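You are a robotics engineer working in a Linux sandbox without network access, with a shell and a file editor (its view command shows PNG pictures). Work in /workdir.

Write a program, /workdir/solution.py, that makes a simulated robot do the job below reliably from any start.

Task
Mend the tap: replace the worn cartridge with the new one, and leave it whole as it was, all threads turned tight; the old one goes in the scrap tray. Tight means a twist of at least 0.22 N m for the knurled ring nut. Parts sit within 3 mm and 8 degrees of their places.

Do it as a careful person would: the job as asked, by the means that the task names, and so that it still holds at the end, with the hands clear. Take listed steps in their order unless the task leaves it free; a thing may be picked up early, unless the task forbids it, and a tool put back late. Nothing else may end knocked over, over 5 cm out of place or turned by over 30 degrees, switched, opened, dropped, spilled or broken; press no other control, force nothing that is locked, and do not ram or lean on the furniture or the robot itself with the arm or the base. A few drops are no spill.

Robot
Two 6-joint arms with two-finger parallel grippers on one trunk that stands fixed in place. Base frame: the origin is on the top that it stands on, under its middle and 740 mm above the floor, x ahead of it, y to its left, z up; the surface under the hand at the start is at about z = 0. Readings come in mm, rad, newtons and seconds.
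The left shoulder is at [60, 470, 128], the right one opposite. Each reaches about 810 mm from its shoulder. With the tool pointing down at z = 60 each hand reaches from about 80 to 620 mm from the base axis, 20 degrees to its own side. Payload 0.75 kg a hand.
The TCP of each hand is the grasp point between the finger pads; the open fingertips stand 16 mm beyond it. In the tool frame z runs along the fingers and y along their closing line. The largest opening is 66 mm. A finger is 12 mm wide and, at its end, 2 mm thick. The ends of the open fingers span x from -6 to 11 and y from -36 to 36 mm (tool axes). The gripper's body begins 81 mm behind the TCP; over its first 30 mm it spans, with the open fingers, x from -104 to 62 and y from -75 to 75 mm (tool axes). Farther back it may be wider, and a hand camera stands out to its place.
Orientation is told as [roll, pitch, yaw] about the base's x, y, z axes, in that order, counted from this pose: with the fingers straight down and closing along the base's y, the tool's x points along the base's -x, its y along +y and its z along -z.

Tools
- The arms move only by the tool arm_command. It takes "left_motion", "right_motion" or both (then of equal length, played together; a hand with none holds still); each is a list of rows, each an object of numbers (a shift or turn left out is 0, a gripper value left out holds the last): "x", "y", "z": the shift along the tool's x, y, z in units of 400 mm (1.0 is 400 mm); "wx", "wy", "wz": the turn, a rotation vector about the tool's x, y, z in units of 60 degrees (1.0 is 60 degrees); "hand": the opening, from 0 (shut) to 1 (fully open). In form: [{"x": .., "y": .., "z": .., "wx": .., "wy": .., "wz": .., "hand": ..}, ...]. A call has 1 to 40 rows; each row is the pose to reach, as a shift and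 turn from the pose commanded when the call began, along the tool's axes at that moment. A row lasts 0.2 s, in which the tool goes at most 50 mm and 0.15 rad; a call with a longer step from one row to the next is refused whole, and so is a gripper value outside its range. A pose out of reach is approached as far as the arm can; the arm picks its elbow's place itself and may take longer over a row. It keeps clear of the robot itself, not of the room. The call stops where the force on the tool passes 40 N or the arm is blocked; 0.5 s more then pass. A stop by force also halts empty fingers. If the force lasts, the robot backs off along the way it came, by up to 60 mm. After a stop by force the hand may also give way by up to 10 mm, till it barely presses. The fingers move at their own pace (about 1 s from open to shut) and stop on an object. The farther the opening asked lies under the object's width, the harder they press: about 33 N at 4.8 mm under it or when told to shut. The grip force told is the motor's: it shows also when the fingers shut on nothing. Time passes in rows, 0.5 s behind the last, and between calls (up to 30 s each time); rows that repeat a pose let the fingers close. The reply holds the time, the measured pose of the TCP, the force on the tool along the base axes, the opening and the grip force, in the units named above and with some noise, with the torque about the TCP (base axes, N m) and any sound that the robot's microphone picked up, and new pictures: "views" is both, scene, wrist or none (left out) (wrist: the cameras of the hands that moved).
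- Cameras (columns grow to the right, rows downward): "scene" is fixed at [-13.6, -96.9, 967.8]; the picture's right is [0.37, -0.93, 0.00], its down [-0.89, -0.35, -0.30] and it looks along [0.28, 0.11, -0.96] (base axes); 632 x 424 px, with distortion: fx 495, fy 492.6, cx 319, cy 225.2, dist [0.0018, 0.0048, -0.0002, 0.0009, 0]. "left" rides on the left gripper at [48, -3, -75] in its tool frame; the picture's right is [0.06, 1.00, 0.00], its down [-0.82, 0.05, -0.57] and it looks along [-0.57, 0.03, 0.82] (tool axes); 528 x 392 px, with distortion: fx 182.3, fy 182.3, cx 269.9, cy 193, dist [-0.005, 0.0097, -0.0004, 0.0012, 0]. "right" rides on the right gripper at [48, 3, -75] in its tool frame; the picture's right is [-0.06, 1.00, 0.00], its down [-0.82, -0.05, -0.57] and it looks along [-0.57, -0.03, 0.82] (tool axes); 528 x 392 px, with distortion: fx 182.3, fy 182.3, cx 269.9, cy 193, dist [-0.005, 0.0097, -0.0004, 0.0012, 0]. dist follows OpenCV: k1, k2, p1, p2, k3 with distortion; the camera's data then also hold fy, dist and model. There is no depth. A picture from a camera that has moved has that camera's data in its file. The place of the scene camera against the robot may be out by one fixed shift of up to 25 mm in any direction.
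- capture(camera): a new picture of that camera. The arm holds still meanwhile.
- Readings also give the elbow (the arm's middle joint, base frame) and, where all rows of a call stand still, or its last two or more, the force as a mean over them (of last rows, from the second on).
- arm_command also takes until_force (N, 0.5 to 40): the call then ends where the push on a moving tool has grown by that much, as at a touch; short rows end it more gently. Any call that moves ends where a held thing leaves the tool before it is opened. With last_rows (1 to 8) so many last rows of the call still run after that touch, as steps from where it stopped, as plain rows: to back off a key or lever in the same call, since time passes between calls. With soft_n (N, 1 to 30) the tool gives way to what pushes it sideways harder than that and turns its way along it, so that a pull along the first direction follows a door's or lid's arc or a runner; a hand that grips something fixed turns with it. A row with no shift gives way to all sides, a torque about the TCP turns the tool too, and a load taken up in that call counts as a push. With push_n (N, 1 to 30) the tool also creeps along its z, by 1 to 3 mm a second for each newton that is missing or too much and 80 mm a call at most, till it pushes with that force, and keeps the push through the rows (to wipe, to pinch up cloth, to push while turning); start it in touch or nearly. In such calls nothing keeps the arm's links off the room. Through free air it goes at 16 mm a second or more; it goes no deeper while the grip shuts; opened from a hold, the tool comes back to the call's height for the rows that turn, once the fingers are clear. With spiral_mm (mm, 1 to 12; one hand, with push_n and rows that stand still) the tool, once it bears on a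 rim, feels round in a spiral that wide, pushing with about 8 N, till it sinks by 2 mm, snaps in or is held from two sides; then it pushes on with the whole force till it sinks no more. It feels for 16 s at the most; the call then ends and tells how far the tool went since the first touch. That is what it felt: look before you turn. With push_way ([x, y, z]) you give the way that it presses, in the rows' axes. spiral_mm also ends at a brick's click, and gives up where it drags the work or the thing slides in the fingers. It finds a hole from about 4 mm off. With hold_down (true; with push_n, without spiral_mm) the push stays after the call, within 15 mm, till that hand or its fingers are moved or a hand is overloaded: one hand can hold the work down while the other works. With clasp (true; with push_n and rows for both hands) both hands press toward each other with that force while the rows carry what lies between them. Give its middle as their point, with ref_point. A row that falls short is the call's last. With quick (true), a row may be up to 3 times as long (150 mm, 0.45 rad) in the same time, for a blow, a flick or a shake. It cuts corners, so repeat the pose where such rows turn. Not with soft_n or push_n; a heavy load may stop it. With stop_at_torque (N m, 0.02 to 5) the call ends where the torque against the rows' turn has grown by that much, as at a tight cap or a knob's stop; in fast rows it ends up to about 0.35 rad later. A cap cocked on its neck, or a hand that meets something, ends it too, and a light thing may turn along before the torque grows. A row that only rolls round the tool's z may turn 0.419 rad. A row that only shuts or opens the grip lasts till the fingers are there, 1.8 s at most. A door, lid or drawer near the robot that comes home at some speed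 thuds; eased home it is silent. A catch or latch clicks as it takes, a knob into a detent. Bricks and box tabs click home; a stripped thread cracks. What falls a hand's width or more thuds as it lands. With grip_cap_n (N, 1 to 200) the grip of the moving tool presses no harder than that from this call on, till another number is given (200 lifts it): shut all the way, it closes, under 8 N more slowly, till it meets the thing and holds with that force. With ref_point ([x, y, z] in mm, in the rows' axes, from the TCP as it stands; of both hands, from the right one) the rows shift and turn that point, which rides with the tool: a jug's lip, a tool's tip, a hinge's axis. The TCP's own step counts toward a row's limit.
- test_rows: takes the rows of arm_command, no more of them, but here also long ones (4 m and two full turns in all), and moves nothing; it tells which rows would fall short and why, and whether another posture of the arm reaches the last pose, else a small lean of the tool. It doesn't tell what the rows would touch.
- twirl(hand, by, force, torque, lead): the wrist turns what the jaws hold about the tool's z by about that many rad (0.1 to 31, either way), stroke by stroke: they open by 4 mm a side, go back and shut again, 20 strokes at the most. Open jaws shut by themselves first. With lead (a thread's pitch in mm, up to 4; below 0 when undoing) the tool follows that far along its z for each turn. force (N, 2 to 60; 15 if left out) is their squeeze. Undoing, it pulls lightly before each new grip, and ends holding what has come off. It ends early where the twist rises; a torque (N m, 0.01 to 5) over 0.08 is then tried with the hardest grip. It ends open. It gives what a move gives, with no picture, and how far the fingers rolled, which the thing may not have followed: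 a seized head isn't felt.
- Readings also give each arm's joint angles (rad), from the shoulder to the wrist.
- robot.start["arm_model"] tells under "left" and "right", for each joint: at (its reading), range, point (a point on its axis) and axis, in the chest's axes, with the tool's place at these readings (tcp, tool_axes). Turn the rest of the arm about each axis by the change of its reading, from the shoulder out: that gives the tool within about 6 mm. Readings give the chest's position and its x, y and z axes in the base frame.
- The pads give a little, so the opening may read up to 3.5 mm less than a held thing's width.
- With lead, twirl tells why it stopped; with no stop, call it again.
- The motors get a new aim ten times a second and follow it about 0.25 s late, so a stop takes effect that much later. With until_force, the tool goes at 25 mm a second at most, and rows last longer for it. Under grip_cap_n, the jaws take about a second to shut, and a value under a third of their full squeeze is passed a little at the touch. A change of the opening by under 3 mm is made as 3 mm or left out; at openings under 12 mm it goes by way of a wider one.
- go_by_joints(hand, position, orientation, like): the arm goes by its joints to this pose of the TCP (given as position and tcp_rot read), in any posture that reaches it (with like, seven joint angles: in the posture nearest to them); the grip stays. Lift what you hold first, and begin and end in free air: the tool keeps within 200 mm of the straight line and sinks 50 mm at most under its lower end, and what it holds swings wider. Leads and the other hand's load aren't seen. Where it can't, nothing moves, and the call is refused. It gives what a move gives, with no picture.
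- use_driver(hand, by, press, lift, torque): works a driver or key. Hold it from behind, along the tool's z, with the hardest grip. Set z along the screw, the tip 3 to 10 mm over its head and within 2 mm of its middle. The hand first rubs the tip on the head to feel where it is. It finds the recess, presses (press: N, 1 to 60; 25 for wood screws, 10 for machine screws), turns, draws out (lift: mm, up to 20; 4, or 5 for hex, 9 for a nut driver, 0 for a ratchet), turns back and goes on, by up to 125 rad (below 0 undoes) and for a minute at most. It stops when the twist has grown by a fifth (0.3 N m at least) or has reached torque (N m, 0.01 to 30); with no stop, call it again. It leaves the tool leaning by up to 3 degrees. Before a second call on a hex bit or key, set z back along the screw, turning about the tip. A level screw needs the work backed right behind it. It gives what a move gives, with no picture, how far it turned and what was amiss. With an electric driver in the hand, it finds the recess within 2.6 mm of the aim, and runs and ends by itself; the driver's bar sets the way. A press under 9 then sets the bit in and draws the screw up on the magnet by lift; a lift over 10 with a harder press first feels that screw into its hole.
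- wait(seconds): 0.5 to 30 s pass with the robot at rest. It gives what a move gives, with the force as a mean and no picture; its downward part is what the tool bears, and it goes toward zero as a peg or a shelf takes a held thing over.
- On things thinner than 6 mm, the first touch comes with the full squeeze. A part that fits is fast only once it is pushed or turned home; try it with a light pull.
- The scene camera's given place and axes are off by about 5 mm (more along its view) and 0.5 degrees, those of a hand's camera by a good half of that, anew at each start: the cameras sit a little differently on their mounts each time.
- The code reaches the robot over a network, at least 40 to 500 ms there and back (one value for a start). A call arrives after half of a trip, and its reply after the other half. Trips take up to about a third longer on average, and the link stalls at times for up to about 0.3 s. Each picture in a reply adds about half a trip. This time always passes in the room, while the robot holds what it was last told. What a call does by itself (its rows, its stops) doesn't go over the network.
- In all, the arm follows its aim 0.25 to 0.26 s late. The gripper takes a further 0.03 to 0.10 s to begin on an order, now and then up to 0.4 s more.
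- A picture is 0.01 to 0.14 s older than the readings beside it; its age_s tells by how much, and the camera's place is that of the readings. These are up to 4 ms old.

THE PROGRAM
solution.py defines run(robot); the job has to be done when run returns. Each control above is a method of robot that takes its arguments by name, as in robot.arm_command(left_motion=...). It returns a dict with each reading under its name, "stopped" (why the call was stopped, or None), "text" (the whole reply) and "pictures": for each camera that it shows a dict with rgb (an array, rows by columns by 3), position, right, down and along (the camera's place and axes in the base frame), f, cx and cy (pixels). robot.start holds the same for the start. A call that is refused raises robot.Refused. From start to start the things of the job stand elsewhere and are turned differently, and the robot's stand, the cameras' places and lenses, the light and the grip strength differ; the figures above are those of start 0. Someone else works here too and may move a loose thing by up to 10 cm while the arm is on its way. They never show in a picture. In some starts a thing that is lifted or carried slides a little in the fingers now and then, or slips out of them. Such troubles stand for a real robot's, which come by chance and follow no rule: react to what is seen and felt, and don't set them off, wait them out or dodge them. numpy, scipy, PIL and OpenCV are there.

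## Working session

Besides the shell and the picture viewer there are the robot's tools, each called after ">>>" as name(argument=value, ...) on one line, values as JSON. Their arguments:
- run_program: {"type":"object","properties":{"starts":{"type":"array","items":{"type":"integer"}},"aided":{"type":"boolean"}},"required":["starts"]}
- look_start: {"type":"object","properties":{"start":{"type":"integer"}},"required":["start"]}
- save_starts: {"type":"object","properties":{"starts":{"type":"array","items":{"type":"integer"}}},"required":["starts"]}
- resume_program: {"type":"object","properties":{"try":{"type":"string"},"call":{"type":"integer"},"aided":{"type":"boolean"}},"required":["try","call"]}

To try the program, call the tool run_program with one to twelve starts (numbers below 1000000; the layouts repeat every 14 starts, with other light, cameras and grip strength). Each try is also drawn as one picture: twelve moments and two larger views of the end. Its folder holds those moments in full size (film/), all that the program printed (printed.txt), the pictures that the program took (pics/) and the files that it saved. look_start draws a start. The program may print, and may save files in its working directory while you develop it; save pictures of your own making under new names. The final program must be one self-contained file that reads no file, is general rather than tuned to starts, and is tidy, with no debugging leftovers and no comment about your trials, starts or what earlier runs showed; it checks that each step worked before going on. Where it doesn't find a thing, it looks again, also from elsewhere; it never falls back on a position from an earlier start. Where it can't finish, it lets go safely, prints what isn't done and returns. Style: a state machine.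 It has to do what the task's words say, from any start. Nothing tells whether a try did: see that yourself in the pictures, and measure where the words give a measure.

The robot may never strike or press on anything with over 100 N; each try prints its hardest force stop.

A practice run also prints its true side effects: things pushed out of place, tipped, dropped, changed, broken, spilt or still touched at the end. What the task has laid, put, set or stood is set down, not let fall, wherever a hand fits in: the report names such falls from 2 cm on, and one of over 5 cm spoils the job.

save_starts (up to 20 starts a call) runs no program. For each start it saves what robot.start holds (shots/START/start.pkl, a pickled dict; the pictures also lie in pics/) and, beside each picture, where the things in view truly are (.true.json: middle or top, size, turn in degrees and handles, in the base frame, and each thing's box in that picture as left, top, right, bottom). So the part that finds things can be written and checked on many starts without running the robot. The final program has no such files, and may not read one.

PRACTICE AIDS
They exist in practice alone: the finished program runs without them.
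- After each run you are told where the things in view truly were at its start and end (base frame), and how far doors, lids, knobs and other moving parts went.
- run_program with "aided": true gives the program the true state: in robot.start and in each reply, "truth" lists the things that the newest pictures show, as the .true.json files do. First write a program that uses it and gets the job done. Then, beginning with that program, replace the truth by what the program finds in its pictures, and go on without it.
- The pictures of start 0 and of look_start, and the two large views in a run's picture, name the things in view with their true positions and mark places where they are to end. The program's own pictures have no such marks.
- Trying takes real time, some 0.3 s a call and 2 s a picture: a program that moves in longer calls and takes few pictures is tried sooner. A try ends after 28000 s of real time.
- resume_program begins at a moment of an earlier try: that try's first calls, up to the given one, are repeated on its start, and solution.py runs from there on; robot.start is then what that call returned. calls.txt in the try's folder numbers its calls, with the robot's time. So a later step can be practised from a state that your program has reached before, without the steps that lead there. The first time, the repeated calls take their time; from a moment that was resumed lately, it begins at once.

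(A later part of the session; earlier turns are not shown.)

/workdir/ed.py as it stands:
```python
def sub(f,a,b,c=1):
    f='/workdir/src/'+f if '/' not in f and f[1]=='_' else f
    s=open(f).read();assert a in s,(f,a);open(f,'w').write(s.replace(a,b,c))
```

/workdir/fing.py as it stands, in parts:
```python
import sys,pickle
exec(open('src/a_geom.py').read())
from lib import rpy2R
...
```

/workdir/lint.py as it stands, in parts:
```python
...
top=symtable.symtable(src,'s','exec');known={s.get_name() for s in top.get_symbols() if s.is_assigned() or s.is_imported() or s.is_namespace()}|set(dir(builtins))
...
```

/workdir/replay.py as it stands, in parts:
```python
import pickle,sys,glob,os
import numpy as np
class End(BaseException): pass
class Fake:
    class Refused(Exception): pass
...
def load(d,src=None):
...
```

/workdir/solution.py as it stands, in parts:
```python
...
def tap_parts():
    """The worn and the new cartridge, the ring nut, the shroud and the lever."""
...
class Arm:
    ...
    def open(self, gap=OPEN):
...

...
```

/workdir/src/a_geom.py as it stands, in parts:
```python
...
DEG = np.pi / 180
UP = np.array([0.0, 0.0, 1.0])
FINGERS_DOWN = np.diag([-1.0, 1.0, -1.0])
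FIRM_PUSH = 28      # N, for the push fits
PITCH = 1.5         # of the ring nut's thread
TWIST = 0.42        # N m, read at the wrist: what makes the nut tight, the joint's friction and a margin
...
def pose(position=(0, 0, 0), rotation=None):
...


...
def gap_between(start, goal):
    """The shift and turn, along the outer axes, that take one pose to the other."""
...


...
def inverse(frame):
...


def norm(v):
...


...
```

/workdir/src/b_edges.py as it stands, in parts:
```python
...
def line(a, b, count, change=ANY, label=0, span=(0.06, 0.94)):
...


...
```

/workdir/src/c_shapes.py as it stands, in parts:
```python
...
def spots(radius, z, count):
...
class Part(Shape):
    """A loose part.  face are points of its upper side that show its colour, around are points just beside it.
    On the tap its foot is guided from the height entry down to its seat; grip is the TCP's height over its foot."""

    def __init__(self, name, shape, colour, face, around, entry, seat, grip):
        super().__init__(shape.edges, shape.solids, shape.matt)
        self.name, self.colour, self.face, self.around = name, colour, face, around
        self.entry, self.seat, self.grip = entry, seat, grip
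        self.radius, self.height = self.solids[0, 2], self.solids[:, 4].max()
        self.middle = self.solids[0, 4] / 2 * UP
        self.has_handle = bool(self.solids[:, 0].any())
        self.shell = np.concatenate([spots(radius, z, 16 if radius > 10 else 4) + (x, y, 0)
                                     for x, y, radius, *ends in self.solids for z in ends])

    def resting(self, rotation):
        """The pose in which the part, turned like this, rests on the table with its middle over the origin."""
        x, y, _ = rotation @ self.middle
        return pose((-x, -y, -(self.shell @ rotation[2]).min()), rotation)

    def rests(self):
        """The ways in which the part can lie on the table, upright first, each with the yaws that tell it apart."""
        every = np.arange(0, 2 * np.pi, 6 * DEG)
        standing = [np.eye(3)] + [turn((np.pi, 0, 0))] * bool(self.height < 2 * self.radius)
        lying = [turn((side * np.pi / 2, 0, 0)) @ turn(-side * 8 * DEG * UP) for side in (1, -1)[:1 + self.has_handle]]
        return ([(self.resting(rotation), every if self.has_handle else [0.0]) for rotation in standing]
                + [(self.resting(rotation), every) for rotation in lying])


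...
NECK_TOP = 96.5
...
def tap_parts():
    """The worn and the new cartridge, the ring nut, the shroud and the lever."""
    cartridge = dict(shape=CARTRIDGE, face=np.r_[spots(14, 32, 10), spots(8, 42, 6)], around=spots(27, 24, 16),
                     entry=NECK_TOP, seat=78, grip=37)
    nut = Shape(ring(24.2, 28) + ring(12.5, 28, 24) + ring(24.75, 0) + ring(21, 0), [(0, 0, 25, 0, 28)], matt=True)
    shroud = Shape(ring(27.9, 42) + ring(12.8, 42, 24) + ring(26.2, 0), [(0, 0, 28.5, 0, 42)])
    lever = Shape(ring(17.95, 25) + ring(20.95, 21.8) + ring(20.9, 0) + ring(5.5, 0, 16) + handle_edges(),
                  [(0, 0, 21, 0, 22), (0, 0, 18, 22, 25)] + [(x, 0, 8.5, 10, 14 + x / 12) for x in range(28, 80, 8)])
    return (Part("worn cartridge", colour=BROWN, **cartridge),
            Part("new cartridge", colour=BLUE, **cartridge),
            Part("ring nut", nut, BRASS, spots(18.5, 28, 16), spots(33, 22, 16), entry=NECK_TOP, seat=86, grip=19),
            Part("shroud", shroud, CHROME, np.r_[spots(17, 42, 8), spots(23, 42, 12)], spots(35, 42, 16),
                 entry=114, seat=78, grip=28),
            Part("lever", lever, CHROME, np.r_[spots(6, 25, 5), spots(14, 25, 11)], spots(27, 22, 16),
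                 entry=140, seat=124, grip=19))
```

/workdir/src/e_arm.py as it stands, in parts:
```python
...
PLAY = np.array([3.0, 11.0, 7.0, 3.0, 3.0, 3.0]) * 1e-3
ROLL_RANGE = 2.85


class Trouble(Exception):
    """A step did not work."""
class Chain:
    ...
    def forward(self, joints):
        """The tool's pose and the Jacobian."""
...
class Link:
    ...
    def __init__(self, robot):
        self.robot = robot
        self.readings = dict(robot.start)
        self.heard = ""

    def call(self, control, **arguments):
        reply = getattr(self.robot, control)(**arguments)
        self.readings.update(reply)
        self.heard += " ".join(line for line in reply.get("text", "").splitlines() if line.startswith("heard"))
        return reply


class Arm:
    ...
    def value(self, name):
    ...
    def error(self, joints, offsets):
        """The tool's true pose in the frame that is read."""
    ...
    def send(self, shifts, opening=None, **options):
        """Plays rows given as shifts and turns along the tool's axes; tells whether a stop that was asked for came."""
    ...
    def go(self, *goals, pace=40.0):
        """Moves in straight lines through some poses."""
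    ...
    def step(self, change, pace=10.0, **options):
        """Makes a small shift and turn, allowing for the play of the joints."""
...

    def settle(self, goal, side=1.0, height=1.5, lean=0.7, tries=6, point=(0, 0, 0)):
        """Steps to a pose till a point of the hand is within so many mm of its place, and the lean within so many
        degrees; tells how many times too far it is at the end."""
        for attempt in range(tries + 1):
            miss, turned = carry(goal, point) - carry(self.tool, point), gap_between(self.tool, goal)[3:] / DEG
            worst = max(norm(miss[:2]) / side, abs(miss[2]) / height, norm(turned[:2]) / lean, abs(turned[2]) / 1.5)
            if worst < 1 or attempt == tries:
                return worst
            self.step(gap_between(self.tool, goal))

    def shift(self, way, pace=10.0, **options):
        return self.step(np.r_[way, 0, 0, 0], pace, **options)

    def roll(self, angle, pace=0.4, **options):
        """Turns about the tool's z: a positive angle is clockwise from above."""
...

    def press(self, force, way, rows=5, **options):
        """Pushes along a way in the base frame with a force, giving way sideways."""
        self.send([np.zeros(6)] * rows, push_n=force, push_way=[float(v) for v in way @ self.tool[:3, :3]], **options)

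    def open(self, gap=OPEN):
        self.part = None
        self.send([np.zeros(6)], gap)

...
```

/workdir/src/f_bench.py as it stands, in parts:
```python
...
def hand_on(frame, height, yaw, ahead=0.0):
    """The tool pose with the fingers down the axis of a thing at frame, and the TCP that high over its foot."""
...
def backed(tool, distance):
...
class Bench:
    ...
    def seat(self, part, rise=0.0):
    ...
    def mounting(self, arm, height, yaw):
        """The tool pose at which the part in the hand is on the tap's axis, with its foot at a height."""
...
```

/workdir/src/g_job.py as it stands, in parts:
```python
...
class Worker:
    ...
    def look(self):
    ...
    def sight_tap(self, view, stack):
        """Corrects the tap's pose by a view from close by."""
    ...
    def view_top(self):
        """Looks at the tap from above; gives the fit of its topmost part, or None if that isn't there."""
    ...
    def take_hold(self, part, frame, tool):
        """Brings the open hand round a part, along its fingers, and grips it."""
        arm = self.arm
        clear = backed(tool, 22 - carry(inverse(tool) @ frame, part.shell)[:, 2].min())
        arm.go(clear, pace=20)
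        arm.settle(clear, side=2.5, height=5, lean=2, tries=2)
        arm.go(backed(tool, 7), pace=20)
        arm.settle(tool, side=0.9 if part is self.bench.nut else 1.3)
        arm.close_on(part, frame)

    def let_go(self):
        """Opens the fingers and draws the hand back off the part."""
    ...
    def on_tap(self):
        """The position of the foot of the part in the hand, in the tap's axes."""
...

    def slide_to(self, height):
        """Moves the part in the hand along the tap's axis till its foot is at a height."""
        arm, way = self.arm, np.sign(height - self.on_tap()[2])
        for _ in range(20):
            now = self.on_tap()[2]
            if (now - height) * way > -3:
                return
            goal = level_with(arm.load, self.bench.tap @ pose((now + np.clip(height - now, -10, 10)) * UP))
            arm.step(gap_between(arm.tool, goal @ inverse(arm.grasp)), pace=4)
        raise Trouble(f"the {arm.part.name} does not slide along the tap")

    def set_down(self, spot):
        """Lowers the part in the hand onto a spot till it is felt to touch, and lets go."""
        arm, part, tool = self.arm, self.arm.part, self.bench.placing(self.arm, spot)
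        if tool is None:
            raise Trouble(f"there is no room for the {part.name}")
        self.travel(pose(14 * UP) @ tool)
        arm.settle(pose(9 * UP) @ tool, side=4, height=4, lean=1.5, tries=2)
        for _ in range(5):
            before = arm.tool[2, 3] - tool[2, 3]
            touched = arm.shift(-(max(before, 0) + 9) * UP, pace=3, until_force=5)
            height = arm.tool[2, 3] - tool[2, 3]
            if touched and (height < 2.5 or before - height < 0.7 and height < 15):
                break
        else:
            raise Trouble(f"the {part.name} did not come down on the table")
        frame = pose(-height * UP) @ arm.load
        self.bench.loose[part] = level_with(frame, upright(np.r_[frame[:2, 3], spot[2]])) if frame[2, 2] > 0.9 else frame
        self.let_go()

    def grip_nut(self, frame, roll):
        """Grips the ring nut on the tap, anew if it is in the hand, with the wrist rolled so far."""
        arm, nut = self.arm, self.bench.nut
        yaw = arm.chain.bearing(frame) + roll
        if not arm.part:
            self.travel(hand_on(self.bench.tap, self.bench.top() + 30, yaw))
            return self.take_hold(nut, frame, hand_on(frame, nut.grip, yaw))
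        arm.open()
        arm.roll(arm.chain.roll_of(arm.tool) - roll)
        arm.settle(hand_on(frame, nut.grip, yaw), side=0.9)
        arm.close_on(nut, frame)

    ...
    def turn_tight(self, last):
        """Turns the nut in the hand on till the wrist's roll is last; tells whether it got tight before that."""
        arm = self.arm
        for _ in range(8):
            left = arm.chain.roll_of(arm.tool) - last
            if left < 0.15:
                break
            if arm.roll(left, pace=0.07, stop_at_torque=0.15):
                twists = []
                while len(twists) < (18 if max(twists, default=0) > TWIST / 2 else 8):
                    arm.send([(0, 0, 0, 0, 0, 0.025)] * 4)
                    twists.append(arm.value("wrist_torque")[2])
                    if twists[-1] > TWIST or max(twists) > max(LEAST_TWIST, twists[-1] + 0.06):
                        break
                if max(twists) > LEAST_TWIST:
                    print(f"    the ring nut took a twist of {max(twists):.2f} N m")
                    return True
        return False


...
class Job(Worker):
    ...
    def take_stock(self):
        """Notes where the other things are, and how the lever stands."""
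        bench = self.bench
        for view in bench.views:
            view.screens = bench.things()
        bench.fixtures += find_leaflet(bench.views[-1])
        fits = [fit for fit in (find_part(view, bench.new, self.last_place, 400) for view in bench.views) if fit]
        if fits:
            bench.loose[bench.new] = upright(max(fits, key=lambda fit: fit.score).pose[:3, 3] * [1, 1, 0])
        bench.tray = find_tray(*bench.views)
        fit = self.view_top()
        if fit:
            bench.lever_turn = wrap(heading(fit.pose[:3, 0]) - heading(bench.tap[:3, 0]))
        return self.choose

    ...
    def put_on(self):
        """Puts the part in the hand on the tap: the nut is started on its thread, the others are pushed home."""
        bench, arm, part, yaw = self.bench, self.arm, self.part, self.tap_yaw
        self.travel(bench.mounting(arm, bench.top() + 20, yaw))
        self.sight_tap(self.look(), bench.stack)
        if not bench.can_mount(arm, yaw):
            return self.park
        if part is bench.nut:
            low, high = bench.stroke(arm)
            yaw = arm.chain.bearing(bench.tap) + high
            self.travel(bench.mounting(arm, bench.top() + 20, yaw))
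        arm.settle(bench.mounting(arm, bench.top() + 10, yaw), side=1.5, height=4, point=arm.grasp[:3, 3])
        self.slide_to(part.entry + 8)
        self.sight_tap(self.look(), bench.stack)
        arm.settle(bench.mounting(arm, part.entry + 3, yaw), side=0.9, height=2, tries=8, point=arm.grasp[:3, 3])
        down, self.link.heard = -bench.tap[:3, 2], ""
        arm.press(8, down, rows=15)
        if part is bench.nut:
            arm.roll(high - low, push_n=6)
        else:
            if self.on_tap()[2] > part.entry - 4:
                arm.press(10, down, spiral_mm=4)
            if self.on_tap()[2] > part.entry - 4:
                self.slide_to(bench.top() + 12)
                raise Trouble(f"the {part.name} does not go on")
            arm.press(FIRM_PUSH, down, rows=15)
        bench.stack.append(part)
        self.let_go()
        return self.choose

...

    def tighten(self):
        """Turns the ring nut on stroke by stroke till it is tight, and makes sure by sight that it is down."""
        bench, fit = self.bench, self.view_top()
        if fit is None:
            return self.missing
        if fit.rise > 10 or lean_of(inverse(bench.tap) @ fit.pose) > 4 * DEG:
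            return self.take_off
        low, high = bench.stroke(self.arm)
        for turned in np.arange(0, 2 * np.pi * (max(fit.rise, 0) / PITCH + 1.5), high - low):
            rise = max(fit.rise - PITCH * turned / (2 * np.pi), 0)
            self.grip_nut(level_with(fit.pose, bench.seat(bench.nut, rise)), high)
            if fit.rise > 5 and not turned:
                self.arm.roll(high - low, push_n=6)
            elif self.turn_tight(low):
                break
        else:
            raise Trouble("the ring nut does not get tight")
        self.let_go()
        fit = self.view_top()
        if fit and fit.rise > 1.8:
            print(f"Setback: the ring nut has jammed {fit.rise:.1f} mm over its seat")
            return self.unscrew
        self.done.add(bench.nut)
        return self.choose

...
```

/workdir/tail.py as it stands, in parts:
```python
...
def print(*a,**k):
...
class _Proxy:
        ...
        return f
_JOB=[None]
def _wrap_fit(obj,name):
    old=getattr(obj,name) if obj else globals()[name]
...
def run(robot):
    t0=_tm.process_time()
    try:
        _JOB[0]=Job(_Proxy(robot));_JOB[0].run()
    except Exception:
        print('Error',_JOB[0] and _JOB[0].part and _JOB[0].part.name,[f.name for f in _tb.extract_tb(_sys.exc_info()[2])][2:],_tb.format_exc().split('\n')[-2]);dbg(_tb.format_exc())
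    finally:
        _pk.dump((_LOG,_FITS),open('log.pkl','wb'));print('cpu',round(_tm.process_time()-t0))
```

```bash
cd /workdir; mkdir -p snaps; cat > snap.py <<'EOF'
"snap.py RUN CALL [STATE]: pickles the job of a run at the state that began after that call (numbers as in debug.txt)"
import sys,pickle,os
from replay import *
run,call=sys.argv[1],int(sys.argv[2]);want=sys.argv[3] if len(sys.argv)>3 else None
d='/workdir/runs/'+run;code=open(d+'/solution.py').read();G={'__name__':'x'}
os.chdir('/tmp');exec(compile(code,'sol','exec'),G);r=Fake(d);old=G['dbg']
class P(pickle.Pickler):
    def persistent_id(s,o):
        if isinstance(o,G['_Proxy']): return 'robot'
        if isinstance(o,type) and G.get(o.__name__) is o: return o.__name__
        if isinstance(o,G['Shape']): return next((k for k,v in G.items() if v is o),None)
def hook(*a,**k):
    w=str(a[0]).split()
    if len(w)>2 and w[1]=='s' and G['_N'][0]>=call and want in(None,w[2]):
        name=f"{run}_{G['_N'][0]}";P(open(f'/workdir/snaps/{name}.pkl','wb')).dump((G['_JOB'][0],w[2],G['_N'][0]))
        print('snap',name,a[0]);os._exit(0)
G['print']=hook;sys.stdout.reconfigure(line_buffering=True)
G['run'](r)
EOF
python3 - <<'EOF'
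from ed import sub
sub('tail.py','''        _JOB[0]=Job(_Proxy(robot));_JOB[0].run()
''','''        proxy=_Proxy(robot)
        if _SNAP:
            class U(_pk.Unpickler):
                def persistent_load(s,k): return proxy if k=='robot' else globals()[k]
            job,state,_N[0]=U(open(f'/workdir/snaps/{_SNAP}.pkl','rb')).load();_JOB[0]=job
            for old,new in zip(job.bench.parts,tap_parts()): old.__dict__.update(new.__dict__)
            fresh=Job(type('R',(),dict(start=job.link.first))) if hasattr(job.link,'first') else None
            if fresh:
                for a,b in [(job,fresh),(job.bench,fresh.bench),(job.link,fresh.link)]+list(zip(job.arms,fresh.arms)):
                    for k,v in b.__dict__.items(): a.__dict__.setdefault(k,v)
            job.survey=getattr(job,state)
            _patch(job)
        else: _JOB[0]=Job(proxy);_JOB[0].link.first=robot.start
        _JOB[0].run()
''')
sub('tail.py','_JOB=[None]\n','_JOB=[None];_SNAP=None\ndef _patch(job): pass\n')
EOF
cat > build.sh <<'EOF'
#!/bin/bash
# build.sh [final | SNAP [patch.py]]
cd /workdir
if [ "$1" = final ]; then cat src/*.py > solution.py; else cat src/*.py tail.py > solution.py; fi
if [ -n "$1" -a "$1" != final ]; then echo "_SNAP='$1'" >> solution.py; fi
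if [ -n "$2" ]; then cat $2 >> solution.py; fi
python3 -m py_compile solution.py
EOF
cat > ev.sh <<'EOF'
#!/bin/bash
# ev.sh RUN PATTERN [n] [width]: lines of debug.txt from the first match on
n=$(grep -n "$2" runs/$1/debug.txt | head -1 | cut -d: -f1); sed -n "$n,+${3:-20}p" runs/$1/debug.txt | sed -E 's/ +/ /g; s/<[a-z_<]*<([a-z_]+) /<\1 /; s/rise 0 //; s/score 0.0//' | cut -c1-${4:-210}
EOF
chmod +x ev.sh; time python3 snap.py 020_start0 289 put_on; ./ev.sh 020_start4 "put_on ring" 22 | tail -12;  ./ev.sh 020_start4 "put_on shroud" 26 | tail -14; ./ev.sh 020_start4 "put_on lever" 26 | tail -16; df -h /workdir | tail -1
```

```text
snap 020_start0_289    524 s  put_on shroud
173 338.4 step<put_on r 3 [-0.2 0.6 11. ] 0 | [216.7 -50.6 149.5] -136 part@tap [ -0.8 0.1 130.5] [-0.1 -0.1] F [-0.5 0.3 2.6] Tz -0.01 gap 48.7 
174 339.7 step<put_on r 3 [-0.4 0.8 11.6] 0 | [217.3 -52. 137.4] -136 part@tap [ 0.5 0.5 118.3] [0. 0.2] F [0.1 0.3 2.3] Tz -0.01 gap 48.7 
175 341.3 step<put_on r 4 [-0.6 -0.9 12.2] 0 | [216.9 -52.8 125.9] -136 part@tap [ 1.3 0.1 106.9] [-0. 0.3] F [0.3 0.5 3.1] Tz -0.04 gap 48.7 
176 342.3 look<put_on r 1 [0. 0. 0.] 0 | [216.9 -52.9 125.7] -136 part@tap [ 1.4 0.1 106.7] [-0. 0.3] F [0.7 0.2 2.5] Tz -0.02 gap 48.7 
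 find_held ['ring nut'] [-0.2 -0.1 18.7] lean [ 0.4 -0.2] yaw -166.6 share [0.81] 81 
 sight_tap [] [216.4 -51.8 -0.1] lean [0.1 0.3] yaw -89.6 share [0.94, 0.88, 0.89] 127 
177 343.6 step<put_on r 1 [-0.1 -1.3 9.8] 0 | [216.3 -52.3 116.2] -136 part@tap [ 1.3 -0.5 97.7] [-0.6 0.1] F [1. 1.9 2.8] Tz 0.0 gap 48.7 
178 344.7 step<put_on r 2 [ 1.8 1. -9.9] 0 | [217.6 -52. 114.9] -136 part@tap [ 0.8 0.8 96.4] [-0.2 0. ] F [ 2.3 7.3 -1.3] Tz -0.01 gap 48.7 
179 345.7 step<put_on r 1 [ 1.3 -3.5 -5.3] 0 | [217.3 -51.4 116.6] -136 part@tap [ 0.2 0.5 98.1] [-0.1 0.1] F [ 0.4 1.3 -6. ] Tz 0.03 gap 48.7 
180 349.5 press<put_on r 15 [0. 0. 0.] 0 {'push_n': 8} | [217.6 -49. 115.6] -136 part@tap [-2.7 1. 97.1] [ 1.3 -0.4] F [0.5 1. 8.6] Tz 0.02 gap 48.7 
181 353.1 roll<put_on r 14 [0. 0. 0.] 309 {'push_n': 6} | [218.4 -49.9 114.5] -84 part@tap [-1.7 1.9 96. ] [ 1.7 -1. ] F [-0.5 -3.4 9.8] Tz 0.07 gap 48.6 
182 354.2 open<put_on r 1 [0. 0. 0.] 0 | [217.5 -49.3 112.8] -85 tcp@tap [ -1.9 0.9 112.9] [-2. 0.5] F [-1.8 -3.1 2.4] Tz 0.02 gap 65.6 
260 536.3 press<put_on r 15 [0. 0. 0.] 0 {'push_n': 8} | [216.4 -53.9 106.9] -86 part@tap [-0.4 0.1 78. ] [-0.3 -0.3] F [ 0.8 0.6 15. ] Tz 0.01 gap 55.5 
261 540.1 press<put_on r 15 [0. 0. 0.] 0 {'push_n': 28} | [216. -49.4 93.6] -86 part@tap [-6. -0.1 64.8] [ 1.9 -0.9] F [-2.5 -5. 30.1] Tz -0.06 gap 54.5 heard: snap
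262 541.3 open<put_on r 1 [0. 0. 0.] 0 | [221.4 -49.4 93.5] -86 tcp@tap [-2.4 5.1 92.9] [-2.6 1.2] F [ 1.8 -3.3 29.1] Tz 0.04 gap 65.6 
263 542.9 go<put_on r 4 [ 2.1 -0.9 -54.9] 0 | [214. -53.6 109.6] -85 tcp@tap [ 1.8 -2.3 109. ] [ 0.9 -0.2] F [ 0.5 1.8 -4.1] Tz 0.01 gap 66.0 
264 543.9 open<put_on r 1 [0. 0. 0.] 0 | [214.1 -53. 110.9] -86 tcp@tap [ 1.2 -2.2 110.2] [ 0.8 -0.1] F [ 0.7 0.8 -4.6] Tz 0.01 gap 66.0 
===== 544 s choose shroud
===== 544 s check_seat shroud
265 545.4 go<check_seat r 4 [ -0.2 0.7 -64.8] 1 | [216.1 -52.3 175.8] -86 tcp@tap [ 0.7 -0.1 175.2] [0.2 0.1] F [ 0.4 1.7 -4.5] Tz 0.02 gap 66.0 
266 546.4 look<check_seat r 1 [0. 0. 0.] 0 | [216.2 -52.3 176.3] -86 tcp@tap [ 0.7 -0. 175.7] [0.2 0.1] F [ 0.7 1.8 -3.4] Tz 0.0 gap 66.0 
 sight_tap [] [217. -52.3 0.5] lean [-0. 0.4] yaw -89.7 share [0.96, 0.3, 0.96] 135 
 find_on_tap ['shroud'] [216.9 -51.7 80.7] lean [-0.1 0.4] yaw -86.7 share [0.82] 72 rise 2.28 
===== it sits 2.3 mm over its seat, and has clicked
===== 546 s push_home shroud
267 548.0 open<push_home r 1 [0. 0. 0.] 0 | [216.1 -52. 177.4] -86 tcp@tap [ 1. -0.8 176.9] [-0.3 0.1] F [ 2.1 5.8 -1.8] Tz 0.01 gap 38.0 
289 589.1 press<put_on r 15 [0. 0. 0.] 0 {'push_n': 8} | [216.7 -52. 142.8] -80 part@tap [ 0. -0.7 124.5] [ 0.7 -0.3] F [ 0.4 0.3 12.5] Tz 0.06 gap 40.4 
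290 592.9 press<put_on r 15 [0. 0. 0.] 0 {'push_n': 28} | [215.9 -50.1 134.5] -79 part@tap [ -2.4 -1.3 116.3] [ 2.4 -0.9] F [-1.2 -5. 31.2] Tz 0.2 gap 40.1 heard: snap
291 594.2 open<put_on r 1 [0. 0. 0.] 0 | [224.1 -49.4 135.5] -80 tcp@tap [ -1.5 6.9 134.3] [-3.5 1.9] F [ 2. -2.1 26.1] Tz 0.17 gap 57.5 
292 595.6 go<put_on r 3 [ 1. -0.7 -49.8] 0 | [214.4 -53.9 149.2] -80 tcp@tap [ 3. -3. 148.] [-0.2 0.4] F [ 0.7 0.6 -4.6] Tz -0.03 gap 58.1 
293 596.8 open<put_on r 1 [0. 0. 0.] 0 | [214.3 -53.8 149.6] -80 tcp@tap [ 2.9 -3.1 148.4] [-0.3 0.4] F [ 1.9 3.5 -2.2] Tz 0.0 gap 66.0 
===== 597 s choose lever
===== 597 s check_seat lever
294 598.6 go<check_seat r 5 [ 2.2 5.1 -26.8] 7 | [220. -49.3 186.4] -87 tcp@tap [ -1.3 2.6 185.2] [-0.2 -0.2] F [-3.7 -8.5 -4.1] Tz 0.01 gap 66.0 
295 599.5 look<check_seat r 1 [0. 0. 0.] 0 | [220. -49.2 186.4] -87 tcp@tap [ -1.4 2.6 185.2] [-0.2 -0.2] F [-2.5 -6.5 -1.3] Tz 0.01 gap 66.0 
 sight_tap [] [217.2 -52.1 1.3] lean [0.1 0.3] yaw -89.7 share [0.99, 0.3, 0.8] 112 
 find_on_tap ['lever'] [217. -51.8 124.4] lean [-0.1 0. ] yaw -90.6 share [0.85] 163 rise -0.94 
 sight_tap [] [217.1 -52.1 0.6] lean [-0. 0.1] yaw -89.9 share [0.99, 0.3, 0.87, 0.77] 275 
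 find_on_tap ['lever'] [217. -51.8 124.3] lean [0. 0.] yaw -90.6 share [0.85] 163 rise -0.3 
===== it sits -0.3 mm over its seat, and has clicked
===== 600 s choose lever
296 604.1 go<withdraw r 18 [-176.7 -26.8 -74.4] -116 | [ 219.8 -226.2 259.1] 29 F [3.8 5.6 2.4] Tz -0.01 gap 66.0 
/dev/vda        252G  2.3G   79G   3% /
real	0m18.363s
user	0m19.979s
sys	0m0.638s
```

```bash
cd /workdir; grep -h -A1 "on_tap \['ring nut'\]\|it sits" runs/020_start*/debug.txt | grep "on_tap\|sits" | cut -c1-150; ./ev.sh 020_start0 "= *323 s  put_on" 26 | tail -12;  ./ev.sh 020_start4 "tighten ring" 70 | grep -v "open<\|step<\|close_on" | cut -d' ' -f1-3,8-12,20-40 | cut -c1-150
```

```text
       find_on_tap ['ring nut'] [217.8  52.7  87.4] lean [0.1 0.3] yaw -90.1 share [0.79] 104 rise 0.86 score 0.0
       find_on_tap ['ring nut'] [217.8  52.8  87.4] lean [0.  0.3] yaw -89.9 share [0.79] 104 rise 0.61 score 0.0
=====     it sits 0.8 mm over its seat
       find_on_tap ['ring nut'] [217.6  51.4  90.7] lean [-0.1 -0.1] yaw -91.5 share [0.74] 105 rise 4.44 score 0.0
       find_on_tap ['ring nut'] [217.5  51.2  86.7] lean [-0.  -0.1] yaw -89.8 share [0.77] 104 rise 0.29 score 0.0
       find_on_tap ['ring nut'] [217.5  51.2  86.8] lean [-0.  -0.1] yaw -89.8 share [0.77] 105 rise 0.31 score 0.0
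       find_on_tap ['ring nut'] [216.9 -51.8  86.9] lean [0.1 0.5] yaw -89.6 share [0.77] 103 rise 0.84 score 0.0
       find_on_tap ['ring nut'] [216.9 -51.8  86.9] lean [0.1 0.6] yaw -89.6 share [0.77] 103 rise 0.57 score 0.0
=====     it sits 0.0 mm over its seat
       find_on_tap ['ring nut'] [217.5 -51.3  94.9] lean [0.6 0.9] yaw -92.8 share [0.69] 107 rise 8.87 score 0.0
       find_on_tap ['ring nut'] [216.8 -51.9  87.3] lean [0.1 0.4] yaw -85.4 share [0.83] 104 rise 1.33 score 0.0
       find_on_tap ['ring nut'] [216.8 -52.1  86.7] lean [0.1 0.4] yaw -89.7 share [0.84] 104 rise 0.25 score 0.0
=====     it sits 2.3 mm over its seat, and has clicked
=====     it sits 0.4 mm over its seat, and has clicked
=====     it sits -0.3 mm over its seat, and has clicked
 sight_tap [] [217.8 51.5 0. ] lean [-0.1 -0.2] yaw -89.8 share [1.0, 0.76, 0.94] 94 
213 345.7 step<put_on l 1 [-1.2 -2.4 9. ] 0 | [217.5 53.9 116.5] 85 part@tap [-2.1 -0.1 98.4] [0. 0.] F [ 0.4 -1.7 2.7] Tz 0.01 gap 48.7 
214 346.5 step<put_on l 1 [ 3.4 1.2 -1.8] 0 | [217.6 53.5 114.8] 86 part@tap [-1.8 0.1 96.7] [ 0.6 -0. ] F [-3.1 8.2 -3.4] Tz -0.01 gap 48.7 
215 347.5 step<put_on l 2 [ 2.4 -0.4 -11.2] 0 | [218.1 50.3 118. ] 85 part@tap [ 1.4 0.7 99.9] [ 0. -0.2] F [ 0.5 1.2 -3.7] Tz 0.03 gap 48.7 
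216 348.2 step<put_on l 1 [-3.5 0.3 2.2] 0 | [217.6 50.9 115.9] 85 part@tap [ 1. 0.1 97.8] [-0.1 0.1] F [ 3.8 -10.8 -0.1] Tz 0.02 gap 48.7 
217 349.0 step<put_on l 1 [-0.2 0.3 -2.5] 0 | [218.8 52. 115.9] 85 part@tap [-0.2 1.4 97.8] [ 0.1 -0.2] F [ 0.8 -4.6 -4.1] Tz 0.02 gap 48.7 
218 349.7 step<put_on l 1 [ 2.4 1.2 -3.8] 0 | [217.4 52. 117.8] 85 part@tap [-0.2 -0.3 99.7] [0.2 0.3] F [ 1.5 -0.9 -6.4] Tz -0.03 gap 48.7 
219 353.3 press<put_on l 15 [0. 0. 0.] 0 {'push_n': 8} | [218.3 49.5 115.1] 86 part@tap [ 2.7 0.9 97. ] [-1.5 -0.4] F [ 0.9 -0.4 10.7] Tz 0.03 gap 48.7 
220 356.8 roll<put_on l 14 [0. 0. 0.] 309 {'push_n': 6} | [216.4 49.6 114.5] 136 part@tap [ 2.5 -0.5 96.4] [-2.1 -0.5] F [-2.1 4.4 7.8] Tz 0.08 gap 48.7 
221 358.1 open<put_on l 1 [0. 0. 0.] 0 | [216.4 49.6 114.5] 136 tcp@tap [ 1.5 -1.2 114.5] [1.6 1. ] F [-0.5 0.3 -0.9] Tz 0.0 gap 65.7 
222 359.5 go<put_on l 4 [ -0.1 1.1 -42.2] 0 | [216.3 49.7 141. ] 136 tcp@tap [ 1.4 -1.3 140.9] [0.3 0.5] F [ 0.5 -0.8 -4.9] Tz 0.0 gap 65.7 
223 360.3 open<put_on l 1 [0. 0. 0.] 0 | [216.3 49.7 141.4] 136 tcp@tap [ 1.4 -1.3 141.3] [0.3 0.5] F [ 1. -1.2 -3.8] Tz 0.01 gap 65.7 
===== 357 s
185 358.2 go<tighten -1.4 -36. ] 1 | -0.4 173.5] [0.2 0.3] F [ 0.5 2.1 -4. ] Tz 0.02 gap 65.6 
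186 359.2 look<tighten 0.] 0 | [216.2 -51.9 [0.2 0.3] F [ 1.3 0.3 -4.2] Tz 0.02 gap 65.6 
 sight_tap [] lean [0.1 0.4] yaw -89.7
 find_on_tap ['ring lean [0.6 0.9] yaw -92.8
187 363.8 go<tighten 8.5] -124 | [216.7 -51.8 [1.7 2.3] F [ 5.3 10.9 1.6] Tz -0.05 gap 65.6 
188 368.2 go<tighten 0.7] -127 | [218. -51.8 [-1.3 0.9] F [ 0.9 3.4 -0.9] Tz -0.02 gap 65.6 
189 370.8 go<tighten -2.8 6. ] -60 | 1.3 171.3] [-0.3 -0.4] F [-1.3 -6.3 -1.1] Tz -0.02 gap 65.6 
190 372.1 go<tighten 30.9] -1 | [215. -51.3 [0.1 0. ] F [0.2 1.4 3.8] Tz -0.02 gap 65.6 
191 373.5 go<tighten 4.1 24.5] 1 | [218.3 119.7] [ 0.7 -0.1] F [0. 1.3 3.2] Tz -0.03 gap 65.6 
195 380.9 roll<tighten 0.] 309 {'push_n': 6} | 88.2] [ 0.9 -0.7] F [-2.4 -8.4 5.8] Tz 0.08 gap 47.4 
197 385.7 roll<tighten 0.] -309 | [215.9 -49.8 [-1.6 0.4] F [1.5 2.6 2.2] Tz 0.04 gap 66.0 
205 402.8 roll<tighten 0.] 160 {'stop_at_torque': 0.15} | -1.1 92.8] [-0.4 0.3] F [ 0.8 -1.8 0.2] Tz 0.07 gap 47.5 
206 411.1 roll<tighten 0.] 149 {'stop_at_torque': 0.15} | 92.8] [0.2 0.2] F [ 0.6 1.2 -5.7] Tz 0.09 gap 47.4 
208 416.1 roll<tighten 0.] -310 | [215.4 -48.6 [-0.5 -0.1] F [-0.2 0.5 -2.7] Tz 0.0 gap 66.0 
215 434.6 roll<tighten 0.] 160 {'stop_at_torque': 0.15} | -0.6 92.2] [-0.6 0.4] F [-1.6 -7.1 -0.4] Tz 0.04 gap 48.7 
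216 443.0 roll<tighten 0.] 149 {'stop_at_torque': 0.15} | -0.3 91.4] [-0.5 0.3] F [0.1 1. 0.4] Tz 0.04 gap 48.6 
218 447.8 roll<tighten 0.] -310 | [217.6 -49.7 [-0. -0.1] F [-0.6 -0.2 0.2] Tz 0.0 gap 65.6 
223 461.5 roll<tighten 0.] 160 {'stop_at_torque': 0.15} | -0.7 90.3] [-0.1 0.5] F [-1.5 -4.9 2.4] Tz 0.07 gap 48.2 
224 469.9 roll<tighten 0.] 149 {'stop_at_torque': 0.15} | -0.6 89.7] [-0.2 -0. ] F [-1.1 -1.4 -0.4] Tz 0.18 gap 48.2 
226 474.7 roll<tighten 0.] -309 | [218.1 -51. [-0. -0.1] F [0.5 1.6 0.6] Tz -0.03 gap 66.0 
232 481.7 roll<tighten 0.] 160 {'stop_at_torque': 0.15} | 89.7] [-0. -0.] F [-1.8 -1.6 -0.5] Tz -0.4 gap 47.2 stopped in row 3 (right hand): the torqu
233 483.3 turn_tight<tighten 0.] 1 | [216.5 -51.6 [-0.1 -0. ] F [-0.2 -2.6 -2.1] Tz -0.23 gap 47.2 
234 484.9 turn_tight<tighten 0.] 1 | [216.5 -51.6 -0.1] F [-0.6 -1.3 -1.4] Tz 0.05 gap 47.2 
235 486.4 turn_tight<tighten 0.] 1 | [216.5 -51.6 [-0.1 0. ] F [-2.5 -4.8 -2.7] Tz 0.24 gap 47.2 
236 488.0 turn_tight<tighten 0.] 1 | [216.5 -51.5 0.1] F [-1.2 -5.5 -1.5] Tz 0.43 gap 47.2 
===== the ring of 0.43 N m
238 491.4 go<tighten -0.6 -46.7] 0 | [217.3 144.8] [ 0.5 -0.5] F [ 0.3 1.9 -5. ] Tz 0.01 gap 65.2 
240 496.8 go<tighten -1. -10.6] 109 | [216.5 155.6] [-0.7 2.4] F [ 1. 4.3 -2.8] Tz 0.0 gap 65.2 
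241 501.2 go<tighten -1.7 -2.8] 127 | [217. 169.4] [1.6 1.3] F [-2.8 -7.2 -3.5] Tz 0.05 gap 65.2 
242 504.0 go<tighten -3.5 -11.9] 67 | [217.9 173.7] [ 0.5 -0.2] F [ 4.4 11.4 2.6] Tz -0.03 gap 65.2 
243 504.9 look<tighten 0.] 0 | [217.9 -53. [ 0.5 -0.2] F [ 3. 10.7 2.3] Tz 0.01 gap 65.2 
 sight_tap [] [0. 0.6] yaw -89.8 share
 find_on_tap ['ring lean [0.1 0.4] yaw -85.4
 sight_tap [] [0. 0.4] yaw -89.8 share
 find_on_tap ['ring lean [0.1 0.4] yaw -89.7
===== 505 s
===== 505 s
244 508.2 go<fetch -137.2 89.4] -20 | [ 7.8 -0.5] Tz -0.06 gap 65.2 
245 509.2 look<fetch 0.] 0 | [ 85. -0.4] Tz 0.01 gap 65.2 
```

```bash
cd /workdir; python3 - <<'EOF'
from ed import sub
import re
s=open('src/e_arm.py').read()
a=s.index('    def settle(');b=s.index('    def shift(')
s=s[:a]+'''    def settle(self, goal, side=1.3, height=2.0, lean=1.0, tries=5):
        """Steps to a pose till the TCP is within so many mm of it, and the lean within so many degrees.  What is
        nearly right is left alone, as the joints stick and jump in small moves."""
        for _ in range(tries):
            miss = gap_between(self.tool, goal)
            errors = np.array([norm(miss[:2]) / side, abs(miss[2]) / height, norm(miss[3:5]) / DEG / lean, abs(miss[5]) / DEG / 1.5])
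            if errors.max() < 1:
                return
            self.step(miss * np.repeat(errors > [0, 0.7, 0.8, 0.7], [2, 1, 2, 1]))

'''+s[b:]
a=s.index('    def press(');b=s.index('    def open(')
s=s[:a]+'''    def press(self, force, way, depth):
        """Pushes along a way till a force is felt, something snaps or the hand has sunk by depth; then eases off.
        The soft joints are wound up just as that force bends them, which keeps the hand from straying sideways."""
        start = aim = self.reading
        bend = self.chain.forward(self.joints)[1][:3].T @ way / STIFFNESS
        wound = sunk = 0.0
        for count in range(16):
            felt = -self.value("contact_force") @ way
            before, sunk = sunk, (self.reading - start)[:3, 3] @ way
            over = felt > force or sunk > depth or self.link.snapped or count == 15
            wound = 0 if over else wound + np.clip(force + 2 - felt, 3, 7) * (sunk - before < 2.5)
            goal = pose(sunk * way) @ start @ self.error(self.joints, wound * bend)
            change, aim = gap_between(np.eye(4), inverse(aim) @ goal), goal
            self.send([change * share for share in (0.3, 0.65, 1, 1)])
            if over:
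                return

'''+s[b:]
open('src/e_arm.py','w').write(s)
sub('src/e_arm.py','ROLL_RANGE = 2.85\n','STIFFNESS = 2.0e5  # N mm a radian, of the shoulder and the elbow\nROLL_RANGE = 2.85\n')
sub('src/e_arm.py','        self.heard = ""\n','        self.snapped = False\n')
sub('src/e_arm.py','''        self.heard += " ".join(line for line in reply.get("text", "").splitlines() if line.startswith("heard"))
''','''        self.snapped |= any(line.startswith("heard") and "snap" in line for line in reply.get("text", "").splitlines())
''')
g='src/g_job.py'
sub(g,'''        arm.settle(tool, side=0.9 if part is self.bench.nut else 1.3)''','''        arm.settle(tool)''')
sub(g,'''hand_on(frame, nut.grip, yaw), side=0.9)''','''hand_on(frame, nut.grip, yaw))''')
sub(g,'''    def set_down(self, spot):''','''    def lower_on(self, aim):
        """Lowers the part in the hand, with its foot at aim from the tap's axis, till it is stopped; gives its foot's
        height.  Short steps one way keep the joints sliding, and press only lightly on a rim."""
        arm, part, stalls = self.arm, self.arm.part, 0
        self.slide_to(part.entry + 12, aim)
        self.sight_tap(self.look(), self.bench.stack)
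        for _ in range(30):
            now = self.on_tap()
            if stalls > 2 or now[2] < part.seat + 1.5:
                break
            stride = 2.5 if now[2] > part.entry - 4 else min(6, now[2] - part.seat)
            arm.shift(self.bench.tap[:3, :3] @ np.r_[np.clip(aim - now, -3, 3)[:2], -stride])
            stalls = stalls + 1 if now[2] - self.on_tap()[2] < 0.3 * stride else 0
        return self.on_tap()[2]

    def set_down(self, spot):''')
sub(g,'''    def slide_to(self, height):
        """Moves the part in the hand along the tap's axis till its foot is at a height."""''','''    def slide_to(self, height, aim=(0, 0, 0)):
        """Moves the part in the hand along the tap's axis, or at aim from it, till its foot is at a height."""''')
sub(g,'''self.bench.tap @ pose((now + np.clip(height - now, -10, 10)) * UP))''','''self.bench.tap @ pose(aim + (now + np.clip(height - now, -10, 10)) * UP))''')
s=open(g).read()
a=s.index('        arm.settle(bench.mounting(arm, bench.top() + 10');b=s.index('    def tighten(')
s=s[:a]+'''        arm.settle(bench.mounting(arm, bench.top() + 15, yaw), side=2, height=4, lean=0.8, tries=3)
        self.link.snapped = False
        if part is bench.nut:
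            self.lower_on(np.zeros(3))
            arm.roll(high - low, push_n=5)
        elif any(self.lower_on(aim) < part.entry - 3.5 for aim in np.r_[np.zeros((1, 3)), spots(2.2, 0, 6)]):
            arm.press(FIRM_PUSH, -bench.tap[:3, 2], self.on_tap()[2] - part.seat + 4)
        else:
            self.slide_to(bench.top() + 12)
            raise Trouble(f"the {part.name} does not go on")
        bench.stack.append(part)
        self.let_go()
        return self.choose

    def check_seat(self):
        """Makes sure by sight, and by its snap if it has one, that the topmost part is home."""
        bench, part, fit = self.bench, self.part, self.view_top()
        if fit is None:
            return self.missing
        miss = gap_between(bench.seat(part), fit.pose)
        print(f"    it sits {fit.rise:.1f} mm over its seat{' and has snapped in' * self.link.snapped}")
        if fit.rise > 14 or norm(miss[3:5]) > 4 * DEG or part.has_handle and abs(miss[5]) > 4.5 * DEG:
            return self.take_off
        sure = self.link.snapped or self.pushes[part] > 1
        if fit.rise < (2.7 if sure else 1.2) and (sure or part is bench.new):
            self.done.add(part)
            self.link.snapped = False
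            return self.choose
        return self.push_home if self.pushes[part] < 2 else self.take_off

    def push_home(self):
        """Presses on the topmost part with the fingertips."""
        bench, arm, part = self.bench, self.arm, self.part
        self.pushes[part] += 1
        self.link.snapped = False
        rise = self.view_top()
        if rise is None:
            return self.missing
        tool = hand_on(bench.seat(part, max(rise.rise, 0)), part.ledge + 16, self.tap_yaw, 2.5)
        arm.go(backed(tool, 12), pace=20)
        arm.settle(backed(tool, 8), side=1.2, height=3)
        arm.open(38 if part is bench.shroud else 0)
        arm.press(FIRM_PUSH, -bench.tap[:3, 2], 15 + rise.rise)
        arm.go(backed(arm.tool, 6), pace=10)
        arm.open()
        return self.check_seat

'''+s[b:]
open(g,'w').write(s)
sub(g,'''        rise = self.view_top()
        if rise is None:
            return self.missing
        tool = hand_on(bench.seat(part, max(rise.rise, 0)),''','''        fit = self.view_top()
        if fit is None:
            return self.missing
        tool = hand_on(bench.seat(part, max(fit.rise, 0)),''')
sub(g,'15 + rise.rise','15 + fit.rise')
sub(g,'fit.rise > 10 or lean_of','fit.rise > 12.5 or lean_of')
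sub(g,'''                self.arm.roll(high - low, push_n=6)''','''                self.arm.roll(high - low, push_n=5)''')
sub(g,'''(18 if max(twists, default=0) > TWIST / 2 else 8)''','''(20 if max(twists, default=0) > TWIST / 2 else 12)''')
sub(g,'0, 0.025)] * 4)','0, 0.015)] * 4)')
sub('src/a_geom.py','FIRM_PUSH = 28 ','FIRM_PUSH = 30 ')
c='src/c_shapes.py'
sub(c,'''    On the tap its foot is guided from the height entry down to its seat; grip is the TCP's height over its foot."""''','''    On the tap its foot is guided from the height entry down to its seat.  Over its foot, the TCP is at the height
    grip when it is held, and the fingertips at ledge when they press it home."""''')
sub(c,'entry, seat, grip):','entry, seat, grip, ledge):')
sub(c,'self.entry, self.seat, self.grip = entry, seat, grip','self.entry, self.seat, self.grip, self.ledge = entry, seat, grip, ledge')
sub(c,'seat=78, grip=37)','seat=78, grip=37, ledge=42)')
sub(c,'spots(33, 22, 16), entry=NECK_TOP, seat=86, grip=19)','spots(33, 22, 16),\n                 entry=NECK_TOP, seat=86, grip=19, ledge=28)')
sub(c,'seat=78, grip=28)','seat=78, grip=28, ledge=42)')
sub(c,'seat=124, grip=19)','seat=124, grip=19, ledge=25)')
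EOF
python3 lint.py; echo 'def _patch(job): job.link.snapped=False' > p.py; ./build.sh 020_start0_289 p.py
```

```text
undefined self in top
undefined part in top
unused on_level
1825 lines; longest 139
```

>>> resume_program(try="020_start0", call=289, aided=true)

```text
start 0: the program ran to its end; ended at 612 s after 72 calls; force stops 0; side effects: none; picture: runs/022_start0/film.png
truly, at the start (base frame, mm): new cartridge middle [325.0, 1.0, 31.0], turned 120.0 degrees; chrome shroud middle [215.0, 50.0, 99.0], turned -90.0 degrees; tap lever middle [215.0, 18.0, 137.0], turned -90.0 degrees; scrap tray top [212.0, -259.0, 4.0], turned -172.0 degrees; scrap tray middle [212.0, -259.0, 15.0], turned -172.0 degrees; mixer tap leaflet middle [569.0, -110.0, 133.0], turned -110.0 degrees
truly, at the end (base frame, mm): chrome shroud middle [215.0, 50.0, 99.0], turned -83.0 degrees; tap lever middle [215.0, 18.0, 137.0], turned -90.0 degrees; worn cartridge middle [214.0, -263.0, 35.0], turned -137.0 degrees; scrap tray top [212.0, -259.0, 4.0], turned -172.0 degrees; scrap tray middle [212.0, -259.0, 15.0], turned -172.0 degrees
The tap is mended.
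cpu 3
```

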